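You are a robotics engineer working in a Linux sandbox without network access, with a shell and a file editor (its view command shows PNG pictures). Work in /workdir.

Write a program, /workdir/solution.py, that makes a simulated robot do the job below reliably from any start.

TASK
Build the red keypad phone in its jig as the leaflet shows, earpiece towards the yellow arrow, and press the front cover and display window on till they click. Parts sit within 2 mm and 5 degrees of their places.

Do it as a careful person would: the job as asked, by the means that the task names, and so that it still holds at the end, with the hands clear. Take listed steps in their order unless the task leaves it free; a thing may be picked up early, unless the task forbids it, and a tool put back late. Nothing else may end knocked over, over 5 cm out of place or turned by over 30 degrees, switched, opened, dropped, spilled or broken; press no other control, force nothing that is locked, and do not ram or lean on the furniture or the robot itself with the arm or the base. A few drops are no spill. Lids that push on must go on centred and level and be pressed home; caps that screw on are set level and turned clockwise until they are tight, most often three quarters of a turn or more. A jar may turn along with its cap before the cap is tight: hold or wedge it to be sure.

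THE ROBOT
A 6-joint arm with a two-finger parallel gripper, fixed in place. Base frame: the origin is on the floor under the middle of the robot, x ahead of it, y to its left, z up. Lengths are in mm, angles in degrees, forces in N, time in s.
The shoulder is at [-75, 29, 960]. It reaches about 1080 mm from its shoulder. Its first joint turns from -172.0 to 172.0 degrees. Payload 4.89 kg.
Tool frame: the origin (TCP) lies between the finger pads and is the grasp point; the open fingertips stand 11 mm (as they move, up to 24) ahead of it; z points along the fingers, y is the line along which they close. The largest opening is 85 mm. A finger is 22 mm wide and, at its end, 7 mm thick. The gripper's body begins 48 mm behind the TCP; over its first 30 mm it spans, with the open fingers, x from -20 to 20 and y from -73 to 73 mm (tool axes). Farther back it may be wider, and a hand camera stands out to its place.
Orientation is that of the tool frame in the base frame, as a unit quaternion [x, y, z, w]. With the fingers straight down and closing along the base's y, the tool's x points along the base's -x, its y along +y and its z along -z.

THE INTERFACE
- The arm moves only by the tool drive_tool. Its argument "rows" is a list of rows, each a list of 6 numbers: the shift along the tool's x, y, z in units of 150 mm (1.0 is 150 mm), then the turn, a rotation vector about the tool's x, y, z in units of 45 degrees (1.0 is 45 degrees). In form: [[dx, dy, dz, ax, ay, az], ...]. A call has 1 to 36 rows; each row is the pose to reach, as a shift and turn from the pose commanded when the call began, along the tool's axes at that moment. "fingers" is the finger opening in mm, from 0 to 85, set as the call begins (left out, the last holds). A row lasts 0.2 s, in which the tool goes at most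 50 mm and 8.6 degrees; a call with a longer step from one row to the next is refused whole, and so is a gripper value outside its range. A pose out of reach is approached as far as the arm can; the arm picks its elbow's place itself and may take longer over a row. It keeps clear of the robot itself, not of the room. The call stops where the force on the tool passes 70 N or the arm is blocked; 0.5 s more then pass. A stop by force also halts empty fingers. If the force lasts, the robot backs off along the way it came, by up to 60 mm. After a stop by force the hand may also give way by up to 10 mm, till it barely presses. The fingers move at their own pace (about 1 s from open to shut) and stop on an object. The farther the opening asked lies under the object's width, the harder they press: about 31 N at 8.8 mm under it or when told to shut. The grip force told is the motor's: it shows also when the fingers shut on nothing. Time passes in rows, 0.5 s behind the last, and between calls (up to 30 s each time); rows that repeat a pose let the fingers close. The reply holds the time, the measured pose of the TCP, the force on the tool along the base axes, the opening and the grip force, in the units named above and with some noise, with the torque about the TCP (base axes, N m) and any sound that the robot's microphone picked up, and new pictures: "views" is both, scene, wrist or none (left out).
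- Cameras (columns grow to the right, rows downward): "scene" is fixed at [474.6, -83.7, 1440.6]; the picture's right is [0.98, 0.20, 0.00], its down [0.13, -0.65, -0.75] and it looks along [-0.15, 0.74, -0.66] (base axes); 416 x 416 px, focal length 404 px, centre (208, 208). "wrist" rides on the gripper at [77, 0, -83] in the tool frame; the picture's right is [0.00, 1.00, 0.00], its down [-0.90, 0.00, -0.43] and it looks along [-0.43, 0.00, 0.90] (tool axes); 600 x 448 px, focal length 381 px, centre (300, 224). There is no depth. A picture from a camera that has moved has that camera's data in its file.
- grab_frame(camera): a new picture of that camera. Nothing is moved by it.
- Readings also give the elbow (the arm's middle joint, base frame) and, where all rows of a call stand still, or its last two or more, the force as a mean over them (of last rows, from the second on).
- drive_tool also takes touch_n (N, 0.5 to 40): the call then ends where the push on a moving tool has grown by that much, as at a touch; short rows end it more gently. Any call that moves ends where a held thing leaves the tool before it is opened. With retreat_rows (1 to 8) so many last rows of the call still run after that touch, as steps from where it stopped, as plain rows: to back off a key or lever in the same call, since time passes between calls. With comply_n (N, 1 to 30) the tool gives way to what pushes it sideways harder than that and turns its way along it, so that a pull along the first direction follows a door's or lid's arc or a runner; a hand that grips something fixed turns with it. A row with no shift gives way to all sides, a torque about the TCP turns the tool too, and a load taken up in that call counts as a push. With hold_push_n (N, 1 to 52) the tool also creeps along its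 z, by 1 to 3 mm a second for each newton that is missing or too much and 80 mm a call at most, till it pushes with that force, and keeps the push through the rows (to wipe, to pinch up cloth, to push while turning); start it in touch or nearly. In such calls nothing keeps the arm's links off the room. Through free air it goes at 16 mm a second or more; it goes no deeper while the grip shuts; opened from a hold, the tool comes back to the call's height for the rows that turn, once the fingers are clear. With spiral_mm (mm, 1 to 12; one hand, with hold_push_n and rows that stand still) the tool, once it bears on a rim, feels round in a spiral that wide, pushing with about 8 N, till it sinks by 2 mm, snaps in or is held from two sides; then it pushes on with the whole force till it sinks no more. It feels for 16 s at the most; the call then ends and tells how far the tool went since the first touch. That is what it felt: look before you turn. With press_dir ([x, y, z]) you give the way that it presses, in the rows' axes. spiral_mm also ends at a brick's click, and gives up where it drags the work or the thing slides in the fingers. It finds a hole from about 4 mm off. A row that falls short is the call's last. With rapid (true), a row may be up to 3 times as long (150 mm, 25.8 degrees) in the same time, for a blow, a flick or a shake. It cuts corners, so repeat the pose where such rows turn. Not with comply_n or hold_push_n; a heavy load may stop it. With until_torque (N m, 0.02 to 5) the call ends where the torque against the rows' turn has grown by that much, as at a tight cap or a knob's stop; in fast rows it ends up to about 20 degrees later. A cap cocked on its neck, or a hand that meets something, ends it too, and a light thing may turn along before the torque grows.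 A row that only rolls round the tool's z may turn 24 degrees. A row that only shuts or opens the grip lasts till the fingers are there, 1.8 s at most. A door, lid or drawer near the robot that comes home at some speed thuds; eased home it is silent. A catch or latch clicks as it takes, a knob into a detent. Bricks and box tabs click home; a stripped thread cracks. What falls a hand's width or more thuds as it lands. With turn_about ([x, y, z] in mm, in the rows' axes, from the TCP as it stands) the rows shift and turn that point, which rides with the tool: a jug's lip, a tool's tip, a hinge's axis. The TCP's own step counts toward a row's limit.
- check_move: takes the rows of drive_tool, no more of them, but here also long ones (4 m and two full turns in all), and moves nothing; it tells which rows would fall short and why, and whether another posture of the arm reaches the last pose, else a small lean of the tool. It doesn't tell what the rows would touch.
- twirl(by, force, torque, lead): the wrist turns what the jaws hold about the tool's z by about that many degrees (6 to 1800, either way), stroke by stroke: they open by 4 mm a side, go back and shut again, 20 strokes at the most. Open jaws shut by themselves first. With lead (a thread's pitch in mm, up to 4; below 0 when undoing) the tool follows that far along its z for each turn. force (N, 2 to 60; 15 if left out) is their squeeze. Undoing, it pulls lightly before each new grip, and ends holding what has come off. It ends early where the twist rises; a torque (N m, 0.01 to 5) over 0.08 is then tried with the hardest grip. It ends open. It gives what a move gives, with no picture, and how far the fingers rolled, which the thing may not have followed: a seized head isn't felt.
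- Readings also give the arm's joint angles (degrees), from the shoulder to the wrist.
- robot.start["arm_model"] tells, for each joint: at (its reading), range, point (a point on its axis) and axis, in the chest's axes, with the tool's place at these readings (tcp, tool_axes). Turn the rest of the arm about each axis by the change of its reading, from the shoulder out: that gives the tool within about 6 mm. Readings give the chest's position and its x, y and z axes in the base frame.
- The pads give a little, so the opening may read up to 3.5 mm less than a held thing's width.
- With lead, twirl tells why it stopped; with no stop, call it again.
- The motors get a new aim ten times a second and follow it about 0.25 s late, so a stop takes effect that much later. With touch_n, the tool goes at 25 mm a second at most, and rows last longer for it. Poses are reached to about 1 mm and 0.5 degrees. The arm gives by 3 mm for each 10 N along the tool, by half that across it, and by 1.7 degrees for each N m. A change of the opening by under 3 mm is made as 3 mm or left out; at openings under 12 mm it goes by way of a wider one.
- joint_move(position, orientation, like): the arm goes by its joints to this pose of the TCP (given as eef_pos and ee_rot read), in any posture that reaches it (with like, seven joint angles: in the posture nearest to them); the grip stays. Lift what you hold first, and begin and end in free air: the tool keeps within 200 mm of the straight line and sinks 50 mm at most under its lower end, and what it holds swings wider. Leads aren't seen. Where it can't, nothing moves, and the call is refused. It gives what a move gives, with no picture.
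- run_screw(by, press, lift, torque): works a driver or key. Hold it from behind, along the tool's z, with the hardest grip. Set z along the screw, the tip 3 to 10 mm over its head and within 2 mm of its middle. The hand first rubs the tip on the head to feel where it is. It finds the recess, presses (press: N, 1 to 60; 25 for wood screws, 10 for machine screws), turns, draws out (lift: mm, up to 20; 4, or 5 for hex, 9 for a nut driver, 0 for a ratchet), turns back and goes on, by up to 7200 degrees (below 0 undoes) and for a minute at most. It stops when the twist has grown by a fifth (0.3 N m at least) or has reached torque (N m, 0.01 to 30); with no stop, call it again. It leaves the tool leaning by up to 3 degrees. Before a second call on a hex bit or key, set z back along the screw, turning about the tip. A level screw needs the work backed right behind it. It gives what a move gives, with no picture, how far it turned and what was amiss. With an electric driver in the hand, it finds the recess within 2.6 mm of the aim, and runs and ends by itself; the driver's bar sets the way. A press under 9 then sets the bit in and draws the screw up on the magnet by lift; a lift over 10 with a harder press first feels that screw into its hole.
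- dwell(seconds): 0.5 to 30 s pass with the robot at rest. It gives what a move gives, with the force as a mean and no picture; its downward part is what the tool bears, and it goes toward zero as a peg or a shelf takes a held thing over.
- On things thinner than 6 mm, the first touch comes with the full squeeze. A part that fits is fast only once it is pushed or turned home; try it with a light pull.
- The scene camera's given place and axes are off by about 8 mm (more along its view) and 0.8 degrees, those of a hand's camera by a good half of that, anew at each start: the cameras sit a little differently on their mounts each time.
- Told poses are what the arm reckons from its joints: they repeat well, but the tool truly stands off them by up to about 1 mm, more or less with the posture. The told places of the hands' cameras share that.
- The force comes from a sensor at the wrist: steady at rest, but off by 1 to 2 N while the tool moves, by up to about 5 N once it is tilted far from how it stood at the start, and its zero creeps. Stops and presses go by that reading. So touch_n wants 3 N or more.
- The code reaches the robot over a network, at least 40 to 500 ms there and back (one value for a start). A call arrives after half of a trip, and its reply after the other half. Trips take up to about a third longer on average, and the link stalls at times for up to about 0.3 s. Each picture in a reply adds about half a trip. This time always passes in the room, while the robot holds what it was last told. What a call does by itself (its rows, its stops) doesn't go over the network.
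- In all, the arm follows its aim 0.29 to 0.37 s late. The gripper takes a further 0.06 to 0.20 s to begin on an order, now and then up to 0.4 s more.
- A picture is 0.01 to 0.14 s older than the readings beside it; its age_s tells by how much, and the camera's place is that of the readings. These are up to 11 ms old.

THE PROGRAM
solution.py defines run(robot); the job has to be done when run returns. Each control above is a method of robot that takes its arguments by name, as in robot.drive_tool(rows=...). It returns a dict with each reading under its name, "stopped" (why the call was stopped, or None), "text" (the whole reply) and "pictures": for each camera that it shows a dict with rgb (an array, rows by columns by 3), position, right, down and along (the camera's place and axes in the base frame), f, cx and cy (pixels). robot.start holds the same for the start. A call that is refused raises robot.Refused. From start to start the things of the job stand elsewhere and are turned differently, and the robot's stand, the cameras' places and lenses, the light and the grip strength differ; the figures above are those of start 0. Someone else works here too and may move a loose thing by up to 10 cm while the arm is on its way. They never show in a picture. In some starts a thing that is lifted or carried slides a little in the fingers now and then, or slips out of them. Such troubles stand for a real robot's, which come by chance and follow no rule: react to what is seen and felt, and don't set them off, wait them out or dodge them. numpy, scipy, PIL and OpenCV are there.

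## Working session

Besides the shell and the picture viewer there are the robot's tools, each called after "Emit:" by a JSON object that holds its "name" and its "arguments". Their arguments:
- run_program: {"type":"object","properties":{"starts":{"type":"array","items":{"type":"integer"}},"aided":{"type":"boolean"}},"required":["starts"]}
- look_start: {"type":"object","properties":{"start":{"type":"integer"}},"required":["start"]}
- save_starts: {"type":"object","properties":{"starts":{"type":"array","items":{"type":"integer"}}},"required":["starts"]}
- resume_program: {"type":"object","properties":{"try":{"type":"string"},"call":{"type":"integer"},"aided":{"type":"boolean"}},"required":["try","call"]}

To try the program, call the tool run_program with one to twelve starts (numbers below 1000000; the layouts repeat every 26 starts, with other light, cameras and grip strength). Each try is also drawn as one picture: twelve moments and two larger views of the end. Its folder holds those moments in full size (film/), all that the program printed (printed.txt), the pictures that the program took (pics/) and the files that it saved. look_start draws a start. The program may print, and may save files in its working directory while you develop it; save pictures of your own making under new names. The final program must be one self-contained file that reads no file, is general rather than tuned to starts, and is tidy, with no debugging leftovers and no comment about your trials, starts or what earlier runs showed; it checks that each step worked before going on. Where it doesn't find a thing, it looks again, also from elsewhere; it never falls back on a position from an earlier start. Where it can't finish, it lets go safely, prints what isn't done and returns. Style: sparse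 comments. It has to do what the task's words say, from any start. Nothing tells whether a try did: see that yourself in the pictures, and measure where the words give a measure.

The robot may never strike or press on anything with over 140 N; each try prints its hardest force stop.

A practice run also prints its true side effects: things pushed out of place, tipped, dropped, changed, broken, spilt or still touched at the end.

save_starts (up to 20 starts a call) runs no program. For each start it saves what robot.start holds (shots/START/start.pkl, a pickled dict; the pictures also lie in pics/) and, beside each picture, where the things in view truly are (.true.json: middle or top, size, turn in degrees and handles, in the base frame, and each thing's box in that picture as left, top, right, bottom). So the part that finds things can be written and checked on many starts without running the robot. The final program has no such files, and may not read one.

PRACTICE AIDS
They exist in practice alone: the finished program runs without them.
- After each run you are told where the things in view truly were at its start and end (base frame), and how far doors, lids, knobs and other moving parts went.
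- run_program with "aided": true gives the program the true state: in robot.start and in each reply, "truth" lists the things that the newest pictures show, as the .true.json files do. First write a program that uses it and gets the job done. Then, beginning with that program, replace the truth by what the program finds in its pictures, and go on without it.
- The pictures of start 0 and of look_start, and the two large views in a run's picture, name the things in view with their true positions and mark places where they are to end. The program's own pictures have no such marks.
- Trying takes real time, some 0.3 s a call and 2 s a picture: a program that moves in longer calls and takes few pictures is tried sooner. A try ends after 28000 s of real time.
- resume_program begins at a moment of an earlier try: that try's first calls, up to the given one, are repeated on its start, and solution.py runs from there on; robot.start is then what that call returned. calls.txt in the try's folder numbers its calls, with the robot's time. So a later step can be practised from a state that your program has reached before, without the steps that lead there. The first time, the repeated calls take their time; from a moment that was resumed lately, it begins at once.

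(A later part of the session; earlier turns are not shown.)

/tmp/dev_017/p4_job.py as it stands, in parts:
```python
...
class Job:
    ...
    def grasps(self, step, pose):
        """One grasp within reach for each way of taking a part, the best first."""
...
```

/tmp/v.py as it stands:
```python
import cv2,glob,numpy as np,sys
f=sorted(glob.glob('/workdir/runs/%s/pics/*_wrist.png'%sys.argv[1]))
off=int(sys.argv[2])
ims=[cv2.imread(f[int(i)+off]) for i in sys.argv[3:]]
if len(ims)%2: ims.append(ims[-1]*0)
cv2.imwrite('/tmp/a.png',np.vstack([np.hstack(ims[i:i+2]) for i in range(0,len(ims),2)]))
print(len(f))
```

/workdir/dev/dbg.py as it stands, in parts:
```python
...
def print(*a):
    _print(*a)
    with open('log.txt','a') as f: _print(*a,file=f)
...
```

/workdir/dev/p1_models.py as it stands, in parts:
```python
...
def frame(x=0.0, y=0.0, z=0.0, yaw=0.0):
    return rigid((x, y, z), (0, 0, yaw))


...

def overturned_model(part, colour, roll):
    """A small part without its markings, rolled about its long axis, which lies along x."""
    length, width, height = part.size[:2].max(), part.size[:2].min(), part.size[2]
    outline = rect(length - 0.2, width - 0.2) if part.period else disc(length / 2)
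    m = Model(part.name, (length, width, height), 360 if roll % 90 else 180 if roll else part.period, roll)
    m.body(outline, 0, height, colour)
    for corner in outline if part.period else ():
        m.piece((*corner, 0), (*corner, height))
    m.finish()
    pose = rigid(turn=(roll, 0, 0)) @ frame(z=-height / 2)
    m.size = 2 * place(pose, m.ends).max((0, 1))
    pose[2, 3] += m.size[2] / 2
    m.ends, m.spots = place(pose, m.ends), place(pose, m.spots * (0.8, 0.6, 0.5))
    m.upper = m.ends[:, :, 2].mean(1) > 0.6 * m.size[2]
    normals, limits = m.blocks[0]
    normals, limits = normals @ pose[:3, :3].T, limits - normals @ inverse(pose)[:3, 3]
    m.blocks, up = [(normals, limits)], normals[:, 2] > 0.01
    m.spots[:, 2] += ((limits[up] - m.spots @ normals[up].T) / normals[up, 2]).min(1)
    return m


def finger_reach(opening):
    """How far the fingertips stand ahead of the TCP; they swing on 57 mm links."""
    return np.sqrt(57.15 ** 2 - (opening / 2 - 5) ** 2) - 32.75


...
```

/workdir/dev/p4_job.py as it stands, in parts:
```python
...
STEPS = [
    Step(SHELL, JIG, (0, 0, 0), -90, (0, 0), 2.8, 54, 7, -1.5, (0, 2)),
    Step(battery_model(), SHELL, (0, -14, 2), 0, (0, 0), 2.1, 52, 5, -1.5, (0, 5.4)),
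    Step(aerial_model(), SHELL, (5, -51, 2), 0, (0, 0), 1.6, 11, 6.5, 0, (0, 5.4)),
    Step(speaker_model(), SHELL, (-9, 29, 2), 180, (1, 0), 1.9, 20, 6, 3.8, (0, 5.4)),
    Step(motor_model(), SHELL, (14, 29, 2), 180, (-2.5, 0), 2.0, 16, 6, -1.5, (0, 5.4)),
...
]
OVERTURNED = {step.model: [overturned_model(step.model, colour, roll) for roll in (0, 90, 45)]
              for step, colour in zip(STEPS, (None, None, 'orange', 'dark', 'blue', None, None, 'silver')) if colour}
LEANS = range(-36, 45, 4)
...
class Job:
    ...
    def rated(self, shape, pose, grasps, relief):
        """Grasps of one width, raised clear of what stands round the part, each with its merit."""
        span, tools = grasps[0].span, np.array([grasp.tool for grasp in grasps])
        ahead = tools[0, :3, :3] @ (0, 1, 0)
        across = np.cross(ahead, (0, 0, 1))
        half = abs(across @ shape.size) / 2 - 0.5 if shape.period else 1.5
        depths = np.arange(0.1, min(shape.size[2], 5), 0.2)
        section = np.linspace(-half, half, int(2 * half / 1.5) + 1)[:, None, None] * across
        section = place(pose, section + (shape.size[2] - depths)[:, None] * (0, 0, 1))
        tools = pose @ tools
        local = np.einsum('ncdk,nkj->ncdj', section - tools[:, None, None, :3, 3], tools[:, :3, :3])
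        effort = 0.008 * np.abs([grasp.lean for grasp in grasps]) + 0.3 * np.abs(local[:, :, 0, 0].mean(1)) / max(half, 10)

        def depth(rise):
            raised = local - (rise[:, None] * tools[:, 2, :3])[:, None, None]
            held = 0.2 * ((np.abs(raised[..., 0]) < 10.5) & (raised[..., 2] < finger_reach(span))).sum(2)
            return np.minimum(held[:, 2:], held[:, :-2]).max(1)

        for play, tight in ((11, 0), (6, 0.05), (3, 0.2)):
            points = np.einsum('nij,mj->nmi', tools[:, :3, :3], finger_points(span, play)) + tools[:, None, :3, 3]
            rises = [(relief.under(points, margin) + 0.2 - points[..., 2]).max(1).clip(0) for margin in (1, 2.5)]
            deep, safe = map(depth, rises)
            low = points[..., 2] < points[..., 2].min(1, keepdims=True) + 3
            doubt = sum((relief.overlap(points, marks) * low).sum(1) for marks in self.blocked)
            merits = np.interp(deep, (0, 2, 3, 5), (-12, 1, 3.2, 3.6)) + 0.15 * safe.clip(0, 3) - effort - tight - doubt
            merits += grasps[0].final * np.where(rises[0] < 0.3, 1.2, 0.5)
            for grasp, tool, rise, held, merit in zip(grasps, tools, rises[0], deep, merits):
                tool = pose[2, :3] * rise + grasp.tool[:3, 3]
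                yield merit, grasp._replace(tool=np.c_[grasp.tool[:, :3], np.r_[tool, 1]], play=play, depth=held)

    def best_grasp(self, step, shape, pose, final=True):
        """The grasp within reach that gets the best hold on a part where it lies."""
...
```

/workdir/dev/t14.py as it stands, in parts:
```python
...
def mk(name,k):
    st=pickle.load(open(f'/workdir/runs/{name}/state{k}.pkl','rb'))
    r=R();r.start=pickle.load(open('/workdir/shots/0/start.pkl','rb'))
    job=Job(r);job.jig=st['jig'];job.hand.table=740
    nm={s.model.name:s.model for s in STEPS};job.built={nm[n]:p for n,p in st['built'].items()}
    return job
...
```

```bash
cd /workdir; cat dev/v.py; ls runs | tail -15; cat runs/026_start12/log.txt | cut -c1-220 | head -90
```

```text
import cv2,glob,numpy as np,sys,os
# dev/v.py RUN:p[:x:y:half] ...   (offset -1 for resumed runs is the caller's business)
ims=[]
for a in sys.argv[1:]:
    r,p,*c=a.split(':')
    f=sorted(glob.glob('/workdir/runs/%s/pics/*_wrist.png'%r),key=lambda s:int(os.path.basename(s).split('_')[0]))
    im=cv2.imread(f[int(p)])
    if c:
        x,y,h=map(int,c);im=cv2.getRectSubPix(im,(2*h,int(1.5*h)),(x,y))
    ims.append(cv2.resize(im,(480,358),interpolation=cv2.INTER_AREA if im.shape[1]>480 else cv2.INTER_CUBIC))
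n=2 if len(ims)<=4 else 3
while len(ims)%n: ims.append(ims[-1]*0)
cv2.imwrite('/tmp/a.png',np.vstack([np.hstack(ims[i:i+n]) for i in range(0,len(ims),n)]))
023_start15
023_start16
023_start17
023_start18
023_start20
023_start23
023_start24
024_start0
024_start12
024_start15
024_start3
024_start6
024_start9
025_start12
026_start12
c0 p0   resync [-104.98  -34.83   -1.51  -15.21  -12.46   -1.34]
c1 p0 == shaker motor
c11 p5   inspect [ 467.61  724.68  738.29 | 11.35 -10.54   42.54] q0.07 [ 58.82  -6.28 -12.98] None [0.07]
c13 p6   hits [(0.33, [184.0, 52.0, -12.0]), (0.33, [-12.0, -8.0, -12.0]), (0.32, [-2.0, -4.0, -12.0]), (0.32, [194.0, 61.0, -0.0]), (0.32, [181.0, 44.0, -0.0])]
c17 p8   inspect [ 595.57  679.07  740.57 |  1.31 23.92 -132.90] q0.06 [181.47  52.13 -10.76] None [0.06]
c21 p10     base [-0.05  0.23 -0.09 -0.01  0.   -0.07] s0.70 c0.58 v0.88
c21 p10   inspect [ 418.78  762.23  755.63 | 28.28 29.25   78.42] q0.15 [ -2.24 -14.34   4.38] None [0.15]
c27 p13   traces [(5.3, [264.0, 7.0, -0.0]), (4.6, [-11.0, 28.0, 0.0]), (4.5, [-11.0, 31.0, 0.0]), (2.9, [266.0, -43.0, -0.0]), (2.0, [6.0, -39.0, 0.0]), (1.9, [-8.0, -53.0, 0.0])]
c31 p15   inspect [ 617.44  588.14  751.95 |  6.05  1.57   46.09] q0.08 [261.31   3.41   0.59] None [0.08 0.03 0.03 0.03]
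c35 p17     base [-0.01 -0.26  0.03  0.01  0.    0.01] s0.69 c0.56 v0.87
c35 p17   inspect [ 425.06  763.92  754.61 | -30.62 -0.49   31.22] q0.10 [ 0.99 -8.7   3.36] None [0.1  0.03 0.04 0.03]
c39 p19   inspect [ 581.24  552.12  750.79 |  2.21  9.53  -42.31] q0.08 [261.26 -47.65  -0.57] None [0.08 0.03 0.03 0.03]
c43 p21     base [-0.05  0.2  -0.02 -0.   -0.    0.03] s0.68 c0.53 v0.89
c43 p21   inspect [ 413.34  763.93  753.06 |  4.06 -26.94  139.23] q0.14 [ -7.29 -16.99   1.81] None [0.14 0.03 0.03 0.03]
c47 p23     base [ 0.1   0.04 -0.01 -0.   -0.   -0.  ] s0.70 c0.56 v0.86
c47 p23   inspect [ 414.73  756.48  754.51 | -24.23 -3.52   29.90] q0.13 [ -1.03 -21.27   3.26] None [0.13 0.04 0.03 0.03]
c47 p23   hits [(0.32, [-8.0, -0.0, -12.0]), (0.32, [-5.0, 3.0, -12.0]), (0.31, [-9.0, -3.0, -12.0]), (0.31, [-6.0, -7.0, 0.0]), (0.3, [-17.0, 0.0, -12.0])]
c51 p25     base [-0.01 -0.01 -0.   -0.02  0.   -0.01] s0.69 c0.62 v0.87
c51 p25   inspect [ 412.23  757.94  756.21 | 18.84 17.25  131.11] q0.09 [ -3.83 -22.01   4.96] None [0.09 0.   0.02 0.  ]
c55 p27   inspect [ 509.71  708.32  754.35 | 12.09 -0.28    7.21] q0.20 [100.14  11.99   3.05] 0 [0.07 0.2  0.04 0.19]
c59 p29   inspect [ 148.69  856.49  748.57 |  0.71 23.78 -119.16] q0.09 [-259.7  -139.04   -2.56] None [0.09 0.04 0.04 0.04]
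c63 p31   inspect [ 382.80  804.27  745.23 | -0.27 -5.85   45.56] q0.07 [-57.42 -10.13  -6.  ] None [0.07 0.02 0.02 0.02]
c77 p38   hits [(0.33, [-10.0, -11.0, -12.0]), (0.33, [199.0, 68.0, -12.0]), (0.32, [-1.0, -8.0, -12.0]), (0.31, [-4.0, -30.0, 0.0]), (0.31, [189.0, 44.0, -12.0])]
c81 p40     base [ 0.02  0.03 -0.03 -0.01  0.   -0.01] s0.69 c0.58 v0.86
c81 p40   inspect [ 422.49  763.15  753.69 |  5.66 -7.39  138.20] q0.15 [ -0.28 -11.06   2.44] None [0.15 0.01 0.01 0.02]
c85 p42   inspect [ 609.14  679.24  753.06 |  7.55 -7.67   49.45] q0.08 [190.94  61.86   1.72] None [0.08 0.04 0.03 0.03]
c89 p44   inspect [ 605.26  673.51  748.72 |  4.19 -10.70   49.80] q0.06 [192.26  55.07  -2.62] None [0.06 0.04 0.03 0.03]
c93 p46   inspect [ 510.69  704.22  751.76 |  0.07  0.22   46.75] q0.20 [103.73   9.78   0.46] 0 [0.07 0.2  0.2  0.2 ]
c97 p48   inspect [ 144.81  852.09  752.74 |  2.17 12.16 -118.86] q0.09 [-259.32 -144.9     1.61] None [0.09 0.04 0.04 0.04]
c97 p48   hits [(0.58, [-0.0, 5.0, -7.0]), (0.44, [118.0, -5.0, -7.0]), (0.36, [-4.0, 2.0, -7.0]), (0.3, [117.0, -9.0, -7.0]), (0.27, [-3.0, -22.0, -7.0])]
c101 p50   inspect [ 510.41  685.69  744.82 | -0.19 -0.11  -42.67] q0.51 [116.65  -3.51  -6.48] None [0.51]
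c101 p50   grasp m4.05 [  0.    0.  -23.5] yaw -90.00 54.00 0 False 11 5.00
c103 p51   spot [  25. -140.  -12.    0.   -0.   90.] 0.01
c105 p52   before [-0.04 -0.29 -0.11 -0.27 -0.07  0.01] s0.62 c0.78 v1.00
c107 p52   at False high -0.08
c109 p53   gripped 54.10 19.10 [-0.33 -0.09  0.16 -0.02 -0.31 -0.12] s0.64 c0.79 v0.92
c119 p55   inspect [ 518.15  707.55  745.38 | -0.01  0.25   89.45] q0.20 [106.64  17.42  -5.92] 0 [0.09 0.2  0.2  0.2 ]
c121 p56   hits [(0.33, [195.0, 69.0, -12.0]), (0.32, [193.0, 61.0, -0.0]), (0.32, [194.0, 36.0, -0.0]), (0.32, [-14.0, -11.0, -12.0]), (0.32, [3.0, -10.0, -0.0])]
c125 p58   inspect [ 612.07  680.09  747.32 | -0.15 -7.74   47.50] q0.08 [192.4   64.53  -4.02] None [0.08 0.04 0.03 0.03]
c129 p60   inspect [ 610.72  676.80  749.55 | -20.42 -3.10   34.31] q0.08 [193.78  61.25  -1.79] None [0.08 0.03 0.04 0.03]
c133 p62     base [-0.04  0.   -0.01 -0.   -0.    0.  ] s0.70 c0.58 v0.87
c133 p62   inspect [ 413.07  762.87  766.57 |  5.31 10.81   48.73] q0.09 [ -6.71 -17.93  15.33] None [0.09 0.01 0.04 0.02]
c139 p65   traces [(7.8, [34.0, -124.0, -0.0]), (7.3, [92.0, -150.0, -0.0]), (7.2, [134.0, -11.0, -0.0]), (7.1, [34.0, -156.0, 0.0]), (6.8, [92.0, -130.0, -0.0]), (6.7, [32.0, -147.0, 0.0])]
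c143 p67   inspect [ 515.31  711.99  750.80 |  0.02 -0.20   91.19] q0.28 [101.49  18.54  -0.5 ] 90 [0.1  0.2  0.28 0.2 ]
c143 p67   grasp m4.05 [ -0.     0.   -26.23] yaw 90.00 15.80 0 False 11 5.00
c145 p68   spot [ -50. -215.  -12.    0.    0.   50.] 0.02
c147 p69   before [-0.02 -0.29 -0.    0.01 -0.01 -0.99] s0.30 c0.64 v0.83
shaker motor: it is no longer where it was seen
c147 p69   TROUBLE [ 515.30  711.40  790.50 | -0.23 -0.12    1.26]
c153 p71   inspect [ 515.18  709.03  746.46 |  0.10  0.24   90.75] q0.28 [103.49  16.36  -4.84] 0 [0.11 0.28 0.2  0.2 ]
c153 p71   grasp m3.75 [  0.    0.  -24.9] yaw 0.00 8.80 0 False 11 4.80
c155 p72   spot [ -50. -215.  -12.    0.    0.   50.] 0.02
c158 p73   before [-2.96  1.43  0.    0.   -0.   -0.86] s0.40 c0.79 v0.96
c160 p73   at False high -0.57
c162 p73   missed 5.50 36.70
shaker motor: the fingers missed it
c162 p73   TROUBLE [ 514.30  706.50  770.90 | -0.08  0.41   89.68]
c169 p75   inspect [ 514.28  708.56  747.15 | -0.12  0.12  -89.85] q0.29 [103.19  15.39  -4.15] 0 [0.12 0.29 0.27 0.2 ]
c169 p75   grasp m3.15 [  4.04   0.   -26.98] yaw 180.00 8.80 16 False 11 3.80
c171 p76   spot [ -50. -215.  -12.    0.    0.   50.] 0.02
c173 p77   before [-0.5  -1.8  -0.    0.    0.    0.26] s0.30 c0.49 v0.96
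shaker motor: it is no longer where it was seen
c173 p77   TROUBLE [ 514.70  712.00  789.50 |  0.03 -15.77  -89.75]
c181 p80   hits [(0.33, [194.0, 37.0, -0.0]), (0.31, [194.0, 29.0, -0.0]), (0.31, [207.0, 38.0, -0.0]), (0.31, [-5.0, -12.0, 0.0]), (0.3, [4.0, -9.0, -0.0])]
c185 p82   inspect [ 595.62  665.84  758.58 |  2.26 -18.26   41.95] q0.06 [190.89  42.82   7.25] None [0.06 0.03 0.03 0.03]
c189 p84   inspect [ 514.34  708.56  747.39 | -0.07  0.08  -90.47] q0.27 [103.24  15.43  -3.91] 0 [0.13 0.27 0.25 0.2 ]
c189 p84   grasp m3.07 [ -0.     2.95 -27.12] yaw 90.00 15.80 20 False 11 3.40
c191 p85   spot [ -50. -215.  -12.    0.    0.   50.] 0.02
c193 p86   before [-3.43 -0.29  0.   -0.01 -0.    0.76] s0.25 c0.65 v0.96
shaker motor: it is no longer where it was seen
c193 p86   TROUBLE [ 517.10  708.50  790.00 |  0.19 -19.92  179.80]
c199 p88   inspect [ 514.37  708.58  747.47 | -0.07  0.18  -91.18] q0.27 [103.24  15.47  -3.83] 0 [0.12 0.27 0.22 0.2 ]
c199 p88   grasp m2.87 [ -7.18   0.   -27.26] yaw 0.00 8.80 24 False 11 3.40
c201 p89   spot [ -50. -215.  -12.    0.    0.   50.] 0.02
c204 p90   before [ 1.81 -1.13 -0.    0.    0.    0.71] s0.39 c0.31 v0.92
c206 p90   at False high -0.31
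c207 p90   missed 5.50 1.30
shaker motor: the fingers missed it
c207 p90   TROUBLE [ 515.40  703.10  774.40 | -0.20 -24.24   89.37]
c214 p92   inspect [ 516.49  708.57  747.69 | 11.97 -0.27  -90.24] q0.26 [104.74  16.97  -3.61] 0 [0.13 0.26 0.2  0.2 ]
c214 p92   grasp m2.57 [ -0.    -1.4  -26.92] yaw 90.00 15.80 -12 False 11 3.20
c216 p93   spot [ -50. -215.  -12.    0.    0.   50.] 0.02
c218 p94   before [-3.17 -1.43  0.   -0.   -0.    0.12] s0.30 c0.75 v0.92
shaker motor: it is no longer where it was seen
c218 p94   TROUBLE [ 509.30  708.50  789.10 | -0.31 23.79  179.95]
c224 p96   inspect [ 516.56  708.37  747.79 | 11.93 -0.25  -89.85] q0.24 [104.94  16.87  -3.51] 0 [0.1  0.24 0.23 0.2 ]
c226 p97   hits [(0.32, [196.0, 69.0, -12.0]), (0.31, [-54.0, -12.0, 0.0]), (0.31, [-62.0, -8.0, -12.0]), (0.31, [-7.0, -14.0, 0.0]), (0.31, [194.0, 36.0, -0.0])]
c230 p99   inspect [ 612.34  677.86  749.87 | 18.33  7.14 -138.40] q0.09 [194.17  63.14  -1.48] None [0.09 0.03 0.03 0.03]
c234 p101     base [-0.03 -0.02  0.    0.01 -0.01  0.01] s0.69 c0.61 v0.80
c234 p101   inspect [ 387.54  805.86  741.41 | -5.09 -22.71   53.12] q0.07 [-55.2   -5.66  -9.82] None [0.07 0.03 0.02 0.02]
```

Emit:
{"name": "resume_program", "arguments": {"try": "024_start15", "call": 325}}

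```text
start 15: the program ran to its end; ended at 1881 s after 584 calls; force stops 0; side effects: none; picture: runs/027_start15/film.png
truly, at the start (base frame, mm): red back shell middle [184.0, 617.0, 751.0], turned -74.0 degrees; small white battery middle [184.0, 823.0, 755.0], turned -57.0 degrees; round loudspeaker middle [505.0, 417.0, 755.0], turned -15.0 degrees; orange aerial block middle [121.0, 781.0, 755.0], turned -57.0 degrees; blue shaker motor middle [492.0, 369.0, 755.0], turned -15.0 degrees; long green circuit board middle [190.0, 740.0, 754.0], turned -57.0 degrees; small display middle [429.0, 396.0, 754.0], turned -15.0 degrees; silver earpiece middle [92.0, 762.0, 754.0], turned -57.0 degrees; rubber key mat middle [451.0, 477.0, 756.0], turned -15.0 degrees; red front cover middle [363.0, 456.0, 749.0], turned -15.0 degrees; display window middle [526.0, 474.0, 754.0], turned -15.0 degrees; right phone parts board middle [434.0, 442.0, 746.0], turned -15.0 degrees
truly, at the end (base frame, mm): red back shell middle [395.0, 665.0, 758.0], turned -45.0 degrees; small white battery middle [385.0, 654.0, 757.0], turned -45.0 degrees; round loudspeaker middle [410.0, 691.0, 757.0], turned 108.0 degrees; orange aerial block middle [363.0, 625.0, 757.0], turned -45.0 degrees; blue shaker motor middle [279.0, 512.0, 743.0], turned -85.0 degrees; long green circuit board middle [190.0, 740.0, 754.0], turned -57.0 degrees; silver earpiece middle [92.0, 762.0, 754.0], turned -57.0 degrees; rubber key mat middle [451.0, 477.0, 756.0], turned -15.0 degrees; red front cover middle [363.0, 456.0, 749.0], turned -15.0 degrees; display window middle [526.0, 474.0, 754.0], turned -15.0 degrees; right phone parts board middle [434.0, 442.0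, 746.0], turned -15.0 degrees; left phone parts board middle [194.0, 734.0, 746.0], turned -57.0 degrees; green swab tube middle [80.0, 889.0, 777.0], turned -45.0 degrees; blue pump cap middle [141.0, 916.0, 753.0], turned -45.0 degrees; keypad phone leaflet middle [600.0, 804.0, 873.0], turned -54.0 degrees
shaker motor: it is no longer where it was seen
FAILED the shaker motor could not be fitted
```

```bash
cd /workdir; cat runs/027_start15/log.txt | cut -c1-200 | grep -v '  base\|hits' | head -70; python dev/v.py 026_start12:66 026_start12:65 026_start12:70 026_start12:68 026_start12:72 026_start12:74
```

```text
c0 p0   resync [-65.8  -25.47  -2.67   5.85  -2.07   2.1 ]
c1 p0 == shaker motor
c12 p5   inspect [ 430.16  618.39  745.80 |  4.08 -20.49   43.01] q0.07 [57.22 -7.98 -5.93] None [0.07]
c18 p8   inspect [ 446.11  469.33  758.31 | -0.63 -16.65   74.77] q0.06 [ 174.31 -101.59    6.61] None [0.06]
c22 p10   inspect [ 426.94  613.11  750.02 |  3.91 -1.50   46.87] q0.07 [ 58.7  -13.98  -1.71] None [0.07]
c26 p12   inspect [ 453.25  488.44  749.53 | -16.77 -15.50   68.84] q0.06 [165.77 -83.06  -2.17] None [0.06]
c32 p15   traces [(5.4, [98.0, -9.0, 0.0]), (4.5, [64.0, -32.0, 0.0]), (4.3, [57.0, -38.0, 0.0]), (4.3, [-13.0, 35.0, 0.0]), (4.1, [-21.0, 35.0, 0.0]), (4.1, [-11.0, 39.0, 0.0])]
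c36 p17   inspect [ 425.78  603.05  751.01 |  0.09  0.15   40.49] q0.20 [ 65.03 -21.89  -0.72] 0 [0.06 0.2  0.2  0.2 ]
c40 p19   inspect [ 416.47  605.94  739.50 |  0.57 -0.20   32.72] q0.41 [ 56.43 -26.46 -12.24] 0 [0.11 0.41 0.26 0.2 ]
c40 p19   grasp m0.51 [  0.01   9.74 -27.82] yaw -90.00 15.80 0 False 3 2.00
c42 p20   spot [ -25. -140.  -12.   -0.   -0.   65.] 0.01
c44 p21   before [ 0.03 -0.04 -0.   -0.   -0.    0.27] s0.55 c0.94 v0.92
c47 p21   at False high 0.28
c49 p22   gripped 16.00 17.20 [-0.07  0.   -0.15 -0.    0.22  0.  ] s0.43 c0.75 v0.50
c58 p24   inspect [ 278.52  583.74  739.36 |  0.09  0.00   19.66] q0.42 [ -24.91 -140.07  -12.47] 0 [0.07 0.42 0.24 0.2 ]
c58 p24   grasp m4.05 [  0.    0.  -24.9] yaw 0.00 8.80 0 False 11 5.00
c60 p25   spot [   0. -190.  -12.   -0.    0.   50.] 0.02
c63 p26   before [ 0.08  0.13 -0.   -0.   -0.    0.26] s0.58 c0.95 v0.92
c66 p26   at False high -0.09
c68 p27   gripped 8.80 32.30 [-0.22  0.   -0.13  0.    0.32 -0.  ] s0.40 c0.27 v0.33
c78 p29   inspect [ 260.49  531.75  739.23 | -0.02 -0.14    4.44] q0.43 [  -0.68 -189.47  -12.61] 0 [0.05 0.43 0.25 0.2 ]
c78 p29   grasp m4.05 [ -0.     0.   -24.83] yaw 90.00 15.80 0 False 11 5.00
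c80 p30   spot [  25. -240.  -12.   -0.    0.   50.] 0.02
c83 p31   before [-0.13  0.15 -0.   -0.02 -0.    0.06] s0.54 c0.95 v0.92
c85 p31   at False high -0.17
c87 p32   gripped 16.00 16.60 [ 0.13 -0.    0.11 -0.    0.05  0.01] s0.41 c0.59 v0.50
c96 p34   inspect [ 242.82  478.20  739.18 | -0.04 -0.04    4.30] q0.41 [  24.91 -239.72  -12.66] 0 [0.05 0.41 0.21 0.2 ]
c96 p34   grasp m4.05 [  0.    0.  -24.9] yaw 0.00 8.80 0 False 11 5.00
c98 p35   spot [ -25. -140.  -12.   -0.   -0.   80.] 0.01
c100 p36   before [-0.03  0.11 -0.   -0.   -0.01 -0.16] s0.59 c0.95 v0.92
c102 p36   at False high -0.62
c104 p37   gripped 8.80 31.40 [-0.89 -0.   -0.2  -0.    0.05  0.  ] s0.44 c0.08 v0.33
c114 p39   inspect [ 279.45  584.27  738.81 | -0.01 -0.10   34.56] q0.43 [ -24.64 -139.04  -13.02] 0 [0.07 0.43 0.25 0.2 ]
c114 p39   grasp m4.01 [  0.    0.  -24.9] yaw 0.00 8.80 0 False 11 4.80
c116 p40   spot [  25. -190.  -12.   -0.    0.   50.] 0.02
c119 p41   before [-1.74 -1.2   0.    0.   -0.    0.15] s0.08 c0.00 v0.92
shaker motor: it is no longer where it was seen
c119 p41   TROUBLE [ 279.30  583.90  778.50 | -0.04 -0.25   34.69]
c126 p43   inspect [ 323.45  616.62  749.54 | 23.01 -6.69 -146.41] q0.01 [-16.65 -85.01  -2.26] 90 [0.01 0.   0.01 0.01]
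c132 p46   inspect [ 203.65  579.77  744.18 |  0.30  0.18   37.09] q0.20 [ -74.8  -196.04   -7.7 ] 0 [0.05 0.2  0.2  0.2 ]
c136 p48   inspect [ 438.99  485.25  747.36 |  3.22 10.14 -106.18] q0.06 [158.   -95.43  -4.35] None [0.06 0.03 0.03 0.03]
c140 p50   inspect [ 170.42  703.47  748.02 | -23.98  8.04  114.75] q0.08 [-186.06 -132.56   -3.89] None [0.08 0.02 0.03 0.02]
c146 p53   traces [(5.4, [99.0, -7.0, 0.0]), (5.4, [-72.0, -196.0, -0.0]), (4.2, [-9.0, 37.0, 0.0]), (4.2, [-22.0, 35.0, 0.0]), (4.2, [-13.0, 34.0, 0.0]), (1.8, [279.0, -146.0, 0.0])]
c150 p55   inspect [ 431.94  616.23  736.92 |  8.30 13.62   46.98] q0.06 [ 60.01  -8.23 -14.81] None [0.06 0.02 0.02 0.02]
c154 p57   inspect [ 203.12  582.74  738.72 |  1.22 -0.01   34.52] q0.43 [ -77.29 -194.32  -13.16] 0 [0.07 0.43 0.3  0.29]
c154 p57   grasp m4.05 [ -0.     0.   -24.83] yaw 90.00 15.80 0 False 11 5.00
c156 p58   spot [ -25. -140.  -12.   -0.   -0.   65.] 0.01
c159 p59   before [ 0.05 -0.16 -0.   -0.01  0.    0.21] s0.56 c0.93 v0.92
c162 p59   at False high -0.66
c164 p60   gripped 16.00 16.50 [ 0.57 -0.   -0.1  -0.01 -0.18  0.03] s0.33 c0.21 v0.50
c173 p62   inspect [ 278.98  583.85  738.74 |  0.11 -0.55   19.70] q0.45 [ -24.68 -139.66  -13.09] 0 [0.06 0.45 0.25 0.2 ]
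c173 p62   grasp m4.05 [  0.    0.  -24.9] yaw 0.00 8.80 0 False 11 5.00
c175 p63   spot [   0. -190.  -12.   -0.    0.   50.] 0.02
c178 p64   before [-0.35  0.04  0.    0.    0.01 -0.24] s0.57 c0.95 v0.92
c180 p64   at False high -0.34
c182 p65   gripped 8.80 31.50 [ 0.31  0.   -0.09  0.   -0.07 -0.  ] s0.38 c0.30 v0.33
c192 p67   inspect [ 260.73  530.93  739.19 | -0.00 -0.32    4.55] q0.43 [   0.07 -189.88  -12.64] 0 [0.05 0.43 0.26 0.2 ]
c192 p67   grasp m4.01 [  0.    0.  -24.9] yaw 0.00 8.80 0 False 11 4.80
c194 p68   spot [  25. -240.  -12.   -0.    0.   50.] 0.02
c197 p69   before [-0.08  0.11 -0.   -0.   -0.    0.29] s0.59 c0.95 v0.92
c199 p69   at False high 0.08
c201 p70   gripped 9.20 28.60 [-0.3  -0.    0.33 -0.   -0.28  0.01] s0.39 c0.05 v0.33
c211 p72   inspect [ 243.48  478.27  739.31 | -0.01 -0.41    4.32] q0.42 [  25.33 -239.2   -12.54] 0 [0.05 0.42 0.24 0.2 ]
c211 p72   grasp m4.01 [  0.    0.  -24.9] yaw 0.00 8.80 0 False 11 4.80
c213 p73   spot [ -25. -140.  -12.   -0.   -0.   80.] 0.01
c215 p74   before [ 0.26 -0.08 -0.   -0.   -0.01  0.14] s0.55 c0.94 v0.92
c217 p74   at False high -0.37
c219 p75   gripped 8.80 31.10 [-0.93  0.   -0.21  0.    0.09 -0.  ] s0.39 c0.10 v0.33
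c229 p77   inspect [ 279.19  584.63  738.64 | -0.10 -0.34   34.97] q0.42 [ -25.08 -138.97  -13.18] 0 [0.06 0.42 0.24 0.2 ]
c229 p77   grasp m4.05 [ -0.     0.   -24.83] yaw 90.00 15.80 0 False 11 5.00
```

View /tmp/a.png

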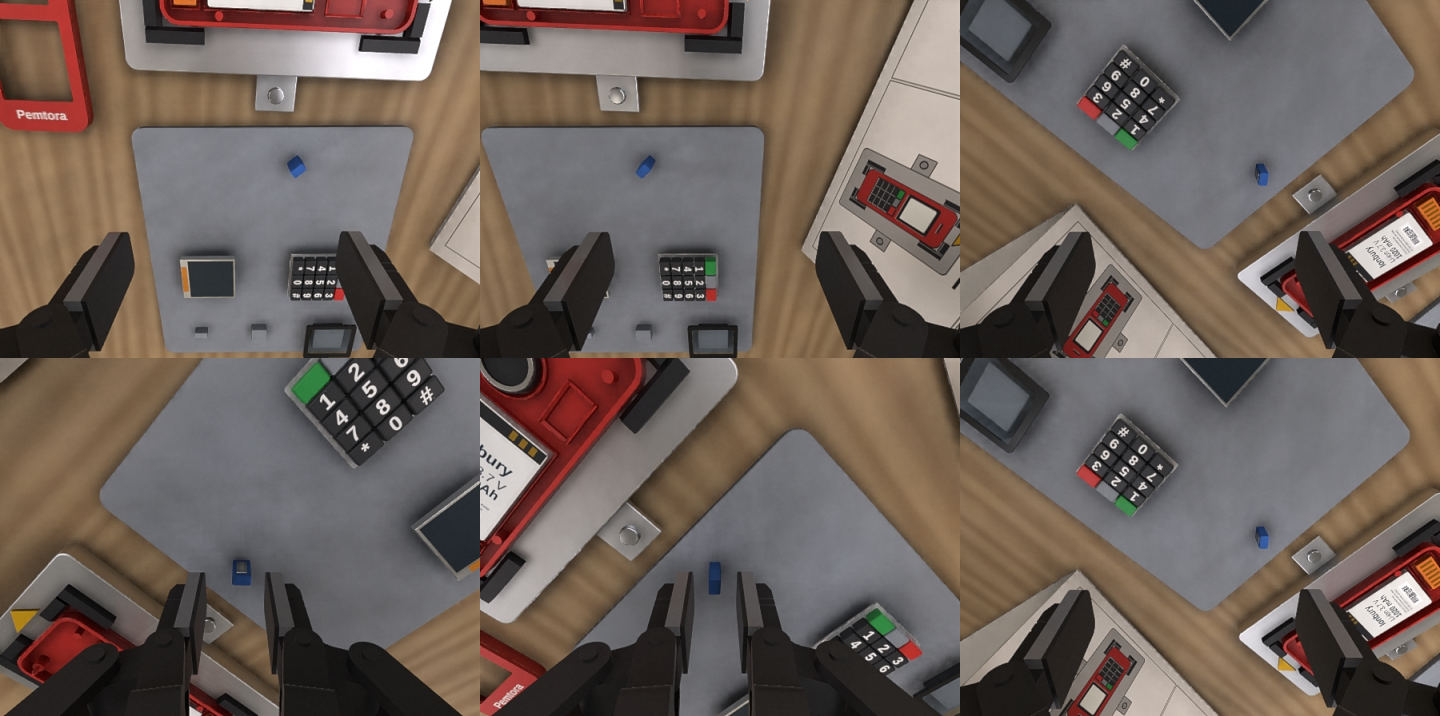

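```bash
cd /workdir; cat dev/t14.py; cat dev/rl.py
```

```text
exec(open('/workdir/dev/rl.py').read())
exec(open('/workdir/dev/p3_hand.py').read());exec(open('/workdir/dev/p4_job.py').read())
import time
np.set_printoptions(precision=1,suppress=True)
def log(*a): print(*[('%.1f'%x if isinstance(x,float) else x) for x in a],end=' ')
class R: pass
def mk(name,k):
    st=pickle.load(open(f'/workdir/runs/{name}/state{k}.pkl','rb'))
    r=R();r.start=pickle.load(open('/workdir/shots/0/start.pkl','rb'))
    job=Job(r);job.jig=st['jig'];job.hand.table=740
    nm={s.model.name:s.model for s in STEPS};job.built={nm[n]:p for n,p in st['built'].items()}
    return job
def case(name,k,x,y,z,yaw,roll=None,tilt=(0,0,0),n=1):
    job=mk(name,k);step=STEPS[k];shape=step.model if roll is None else OVERTURNED[step.model][roll]
    pose=job.jig@frame(x,y,z,yaw)@rigid(turn=tilt)
    for i in range(n):
        print(shape.name[:8],(x,y,z),end='');t=time.process_time()
        g=job.best_grasp(step,shape,pose);print('%.1fs'%(time.process_time()-t))
        p=place(pose@g.tool,finger_points(g.span,g.play));job.blocked.append(p[p[:,2]<p[:,2].min()+3])
if __name__=='__main__':
  for k in range(11): case('023_start20',k,-200,-60,0 if k not in (0,9) else -7,5)
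  case('024_start6',2,-61.9,-60.6,-12,81,n=4)
  case('024_start6',3,13,30.3,4.86,0,n=3)
  case('024_start6',3,3.7,49.45,2,0,0,n=2)
  case('024_start15',4,56.4,-26.5,-12,78,0,n=3)
  case('024_start9',5,-71.5,-5.8,-3.7,6,tilt=(-.5,-8.2,0),n=2)
  case('024_start9',5,-24,-139,-12,90,n=2)
exec(open('/workdir/dev/lib.py').read())
import re
class Run:
    def __init__(s,name):
        s.d='/workdir/runs/'+name
        s.f=sorted(glob.glob(s.d+'/pics/*_wrist.png'))
        s.W=pickle.load(open(s.d+'/widths.pkl','rb'))
        s.st={int(re.findall(r'state(\d+)',f)[0]):pickle.load(open(f,'rb')) for f in glob.glob(s.d+'/state*.pkl')}
        s.mount=s.st[0]['mount'];s.jig=s.st[0]['jig']
    def view(s,p):
        j=json.load(open(s.f[p][:-4]+'.json'));j['rgb']=cv2.imread(s.f[p])[...,::-1]
        return View(j,s.mount,s.W[p-1])
    def built(s,k):
        nm={m.name:m for m in M.values()}
        return [(M['jig'],s.jig)]+[(nm[n],p) for n,p in s.st[k]['built'].items()]
```

```bash
cd /workdir; python - <<'E'
p='dev/p1_models.py';s=open(p).read()
s=s.replace('''def overturned_model(part, colour, roll):
    """A small part without its markings, rolled about its long axis, which lies along x."""
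    length, width, height = part.size[:2].max(), part.size[:2].min(), part.size[2]
''','''def plain_model(part, colour, length, width, height, roll):
    """A small part without its markings, rolled about x."""
''')
s=s.replace('''def finger_reach(opening):''','''def overturned_models(part, colour):
    """The shapes that a small part shows on its back, on its side, on an edge and on its end."""
    length, width, height = part.size[:2].max(), part.size[:2].min(), part.size[2]
    shapes = [plain_model(part, colour, length, width, height, roll) for roll in (0, 90, 45)]
    return shapes + [plain_model(part, colour, width, height, length, 0)] if part.period else shapes


def finger_reach(opening):''')
open(p,'w').write(s)
p='dev/p4_job.py';s=open(p).read()
s=s.replace('''OVERTURNED = {step.model: [overturned_model(step.model, colour, roll) for roll in (0, 90, 45)]
''','''OVERTURNED = {step.model: overturned_models(step.model, colour)
''')
s=s.replace('''            merits += grasps[0].final * np.where(rises[0] < 0.3, 1.2, 0.5)
''','''            merits += grasps[0].final * np.where(rises[0] < 0.3, 1.2 if shape.roll is None else 3, 0.5)
''')
open(p,'w').write(s)
E
cat >> dev/t14.py <<'E'
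E
cat > /tmp/t.py <<'E'
__name__='x'
exec(open('/workdir/dev/t14.py').read())
for k in (2,3,4,7):
  for r in range(len(OVERTURNED[STEPS[k].model])):
    job=mk('023_start20',k);step=STEPS[k];shape=OVERTURNED[step.model][r]
    for z in (-11.3,-12,-13.1):
        pose=job.jig@frame(-25,-140,z,65);job.spot=pose
        print(shape.name[:8],r,shape.size,end='');g=job.best_grasp(step,shape,pose);print()
for k in range(11):
    job=mk('023_start20',k);step=STEPS[k];shape=step.model
    for z in (-11.3,-13.1):
        pose=job.jig@frame(-25,-160,z,0);job.spot=pose
        print(shape.name[:8],end='');g=job.best_grasp(step,shape,pose);print()
E
python /tmp/t.py; python dev/t14.py
```

```text
aerial b 0 [25.8 10.8  5.4]  grasp m4.60 [ -0.   12.  -24.3] yaw 90.0 25.8 52 True 11 2.4 
aerial b 0 [25.8 10.8  5.4]  grasp m4.60 [ -0.   12.  -24.3] yaw 90.0 25.8 52 True 11 2.4 
aerial b 0 [25.8 10.8  5.4]  grasp m4.60 [ -0.   12.  -24.3] yaw 90.0 25.8 52 True 11 2.4 
aerial b 1 [25.8  5.4 10.8]  grasp m6.54 [ -0.   12.  -24.3] yaw 90.0 25.8 52 True 11 5.0 
aerial b 1 [25.8  5.4 10.8]  grasp m6.54 [ -0.   12.  -24.3] yaw 90.0 25.8 52 True 11 5.0 
aerial b 1 [25.8  5.4 10.8]  grasp m6.54 [ -0.   12.  -24.3] yaw 90.0 25.8 52 True 11 5.0 
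aerial b 2 [25.8 11.5 11.5]  grasp m6.55 [ -0.   12.  -24.3] yaw 90.0 25.8 52 True 11 5.0 
aerial b 2 [25.8 11.5 11.5]  grasp m6.55 [ -0.   12.  -24.3] yaw 90.0 25.8 52 True 11 5.0 
aerial b 2 [25.8 11.5 11.5]  grasp m6.55 [ -0.   12.  -24.3] yaw 90.0 25.8 52 True 11 5.0 
aerial b 3 [10.8  5.2 26. ]  grasp m6.37 [ -0.   12.5 -24.6] yaw 90.0 10.8 52 True 11 5.0 
aerial b 3 [10.8  5.2 26. ]  grasp m6.37 [ -0.   12.5 -24.6] yaw 90.0 10.8 52 True 11 5.0 
aerial b 3 [10.8  5.2 26. ]  grasp m6.37 [ -0.   12.5 -24.6] yaw 90.0 10.8 52 True 11 5.0 
loudspea 0 [20.  20.   5.4]  grasp m5.07 [ -0.   12.3 -24.5] yaw 90.0 20.0 52 True 11 2.6 
loudspea 0 [20.  20.   5.4]  grasp m5.07 [ -0.   12.3 -24.5] yaw 90.0 20.0 52 True 11 2.6 
loudspea 0 [20.  20.   5.4]  grasp m5.07 [ -0.   12.3 -24.5] yaw 90.0 20.0 52 True 11 2.6 
loudspea 1 [20.   5.4 20. ]  grasp m6.51 [ -0.   12.3 -24.5] yaw 90.0 20.0 52 True 11 5.0 
loudspea 1 [20.   5.4 20. ]  grasp m6.51 [ -0.   12.3 -24.5] yaw 90.0 20.0 52 True 11 5.0 
loudspea 1 [20.   5.4 20. ]  grasp m6.51 [ -0.   12.3 -24.5] yaw 90.0 20.0 52 True 11 5.0 
loudspea 2 [20. 18. 18.]  grasp m6.56 [ -0.   12.3 -24.5] yaw 90.0 20.0 52 True 11 5.0 
loudspea 2 [20. 18. 18.]  grasp m6.56 [ -0.   12.3 -24.5] yaw 90.0 20.0 52 True 11 5.0 
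loudspea 2 [20. 18. 18.]  grasp m6.56 [ -0.   12.3 -24.5] yaw 90.0 20.0 52 True 11 5.0 
shaker m 0 [15.8  8.8  5.4]  grasp m4.01 [  0.    0.  -24.9] yaw 0.0 8.8 0 False 11 4.8 
shaker m 0 [15.8  8.8  5.4]  grasp m4.01 [  0.    0.  -24.9] yaw 0.0 8.8 0 False 11 4.8 
shaker m 0 [15.8  8.8  5.4]  grasp m4.01 [  0.    0.  -24.9] yaw 0.0 8.8 0 False 11 4.8 
shaker m 1 [15.8  5.4  8.8]  grasp m6.49 [ -0.   12.4 -24.5] yaw 90.0 15.8 52 True 11 5.0 
shaker m 1 [15.8  5.4  8.8]  grasp m6.49 [ -0.   12.4 -24.5] yaw 90.0 15.8 52 True 11 5.0 
shaker m 1 [15.8  5.4  8.8]  grasp m6.49 [ -0.   12.4 -24.5] yaw 90.0 15.8 52 True 11 5.0 
shaker m 2 [15.8 10.  10. ]  grasp m6.52 [ -0.   12.4 -24.5] yaw 90.0 15.8 52 True 11 5.0 
shaker m 2 [15.8 10.  10. ]  grasp m6.52 [ -0.   12.4 -24.5] yaw 90.0 15.8 52 True 11 5.0 
shaker m 2 [15.8 10.  10. ]  grasp m6.52 [ -0.   12.4 -24.5] yaw 90.0 15.8 52 True 11 5.0 
shaker m 3 [ 8.8  5.2 16. ]  grasp m6.61 [ -0.   12.5 -24.6] yaw 90.0 8.8 52 True 11 5.0 
shaker m 3 [ 8.8  5.2 16. ]  grasp m6.61 [ -0.   12.5 -24.6] yaw 90.0 8.8 52 True 11 5.0 
shaker m 3 [ 8.8  5.2 16. ]  grasp m6.61 [ -0.   12.5 -24.6] yaw 90.0 8.8 52 True 11 5.0 
earpiece 0 [15.8  7.8  4. ]  grasp m3.77 [  0.    0.  -24.9] yaw 0.0 7.8 0 False 11 3.6 
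earpiece 0 [15.8  7.8  4. ]  grasp m3.77 [  0.    0.  -24.9] yaw 0.0 7.8 0 False 11 3.6 
earpiece 0 [15.8  7.8  4. ]  grasp m3.77 [  0.    0.  -24.9] yaw 0.0 7.8 0 False 11 3.6 
earpiece 1 [15.8  4.   7.8]  grasp m6.46 [ -0.   12.4 -24.5] yaw 90.0 15.8 52 True 11 5.0 
earpiece 1 [15.8  4.   7.8]  grasp m6.46 [ -0.   12.4 -24.5] yaw 90.0 15.8 52 True 11 5.0 
earpiece 1 [15.8  4.   7.8]  grasp m6.46 [ -0.   12.4 -24.5] yaw 90.0 15.8 52 True 11 5.0 
earpiece 2 [15.8  8.3  8.3]  grasp m6.48 [ -0.   12.4 -24.5] yaw 90.0 15.8 52 True 11 5.0 
earpiece 2 [15.8  8.3  8.3]  grasp m6.48 [ -0.   12.4 -24.5] yaw 90.0 15.8 52 True 11 5.0 
earpiece 2 [15.8  8.3  8.3]  grasp m6.48 [ -0.   12.4 -24.5] yaw 90.0 15.8 52 True 11 5.0 
earpiece 3 [ 7.8  3.8 16. ]back she (-200, -60, -7)  grasp m5.25 [  0.    0.  -22.8] yaw -90.0 54 0 True 11 5.0 1.1s
battery (-200, -60, 0)  grasp m4.93 [  0.    0.  -22.5] yaw 0.0 52 0 True 11 3.4 1.0s
aerial b (-200, -60, 0)  grasp m5.01 [  0.   0. -26.] yaw 0.0 11 0 True 11 3.8 0.8s
loudspea (-200, -60, 0)  grasp m4.90 [  1.    0.  -26.1] yaw 180.0 20 0 True 11 3.4 2.1s
shaker m (-200, -60, 0)  grasp m4.85 [ -2.5   0.  -26.3] yaw 180.0 16 0 True 11 3.4 0.7s
circuit  (-200, -60, 0)  grasp m5.05 [  0.    0.  -19.6] yaw -90.0 48 0 True 11 4.0 1.1s
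display (-200, -60, 0)  grasp m4.93 [  0.    0.  -23.4] yaw -90.0 38 0 True 11 3.4 1.0s
earpiece (-200, -60, 0)  grasp m4.74 [  0.   -3.8 -25.2] yaw -90.0 16 0 True 11 3.0 0.7s
key mat (-200, -60, 0)  grasp m5.13 [  0.    0.  -25.8] yaw -90.0 38.8 0 True 11 4.4 0.9s
front co (-200, -60, -7)  grasp m5.25 [  0.    0.  -23.5] yaw -90.0 54 0 True 11 5.0 1.5s
display  (-200, -60, 0)  grasp m4.85 [  0.    0.  -22.5] yaw -90.0 40 0 True 11 3.0 0.9s
aerial b (-61.9, -60.6, -12)  grasp m3.85 [ -0.   -5.4 -24.3] yaw 90.0 26.0 0 False 11 4.8 0.8s
aerial b (-61.9, -60.6, -12)  grasp m2.98 [ -0.   -0.4 -26.4] yaw 90.0 26.0 16 False 6 3.8 0.9s
aerial b (-61.9, -60.6, -12)  grasp m2.34 [  0.  -10.7 -24.3] yaw -90.0 26.0 0 False 11 4.8 0.8s
aerial b (-61.9, -60.6, -12)  grasp m1.90 [  0.   -0.9 -26.8] yaw -90.0 26.0 -24 False 11 3.0 0.9s
loudspea (13, 30.3, 4.86)  grasp m2.99 [  1.6  -0.9 -27.3] yaw 30.0 20.0 12 False 3 3.0 2.3s
loudspea (13, 30.3, 4.86)  grasp m2.68 [ -0.  -0. -27.] yaw 120.0 20.0 0 False 11 2.6 2.4s
loudspea (13, 30.3, 4.86)  grasp m2.37 [ -6.8  -3.9 -26.1] yaw -30.0 20.0 40 False 3 3.0 2.6s
loudspea (3.7, 49.45, 2)  grasp m-8.80 [  3.4   5.9 -28.7] yaw 120.0 20.0 36 False 3 0.6 2.2s
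loudspea (3.7, 49.45, 2)  grasp m-9.80 [  3.4   5.9 -28.7] yaw 120.0 20.0 36 False 3 0.6 2.3s
shaker m (56.4, -26.5, -12)  grasp m1.15 [ -0.    9.8 -27.6] yaw 90.0 15.8 0 False 11 2.2 0.7s
shaker m (56.4, -26.5, -12)  grasp m0.15 [ -0.    9.8 -27.6] yaw 90.0 15.8 0 False 11 2.2 0.8s
shaker m (56.4, -26.5, -12)  grasp m-0.85 [ -0.    9.8 -27.6] yaw 90.0 15.8 0 False 11 2.2 0.8s
circuit  (-71.5, -5.8, -3.7)  grasp m3.95 [  0.4   0.  -22.2] yaw -90.0 48 0 True 3 3.0 1.2s
circuit  (-71.5, -5.8, -3.7)  grasp m3.87 [  0.3  24.  -22. ] yaw -90.0 48 0 True 3 3.2 1.2s
circuit  (-24, -139, -12)  grasp m4.31 [  0.   -0.  -21.4] yaw -90.0 48 0 True 11 3.8 1.2s
circuit  (-24, -139, -12)  grasp m4.19 [  0.   24.  -21.4] yaw -90.0 48 0 True 11 3.8 1.2sTraceback (most recent call last):
  File "/tmp/t.py", line 8, in <module>
    print(shape.name[:8],r,shape.size,end='');g=job.best_grasp(step,shape,pose);print()
                                                ~~~~~~~~~~~~~~^^^^^^^^^^^^^^^^^
  File "<string>", line 403, in best_grasp
  File "<string>", line 386, in rated
  File "<string>", line 381, in depth
    return umr_maximum(a, axis, None, out, keepdims, initial, where)
ValueError: zero-size array to reduction operation maximum which has no identity
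```

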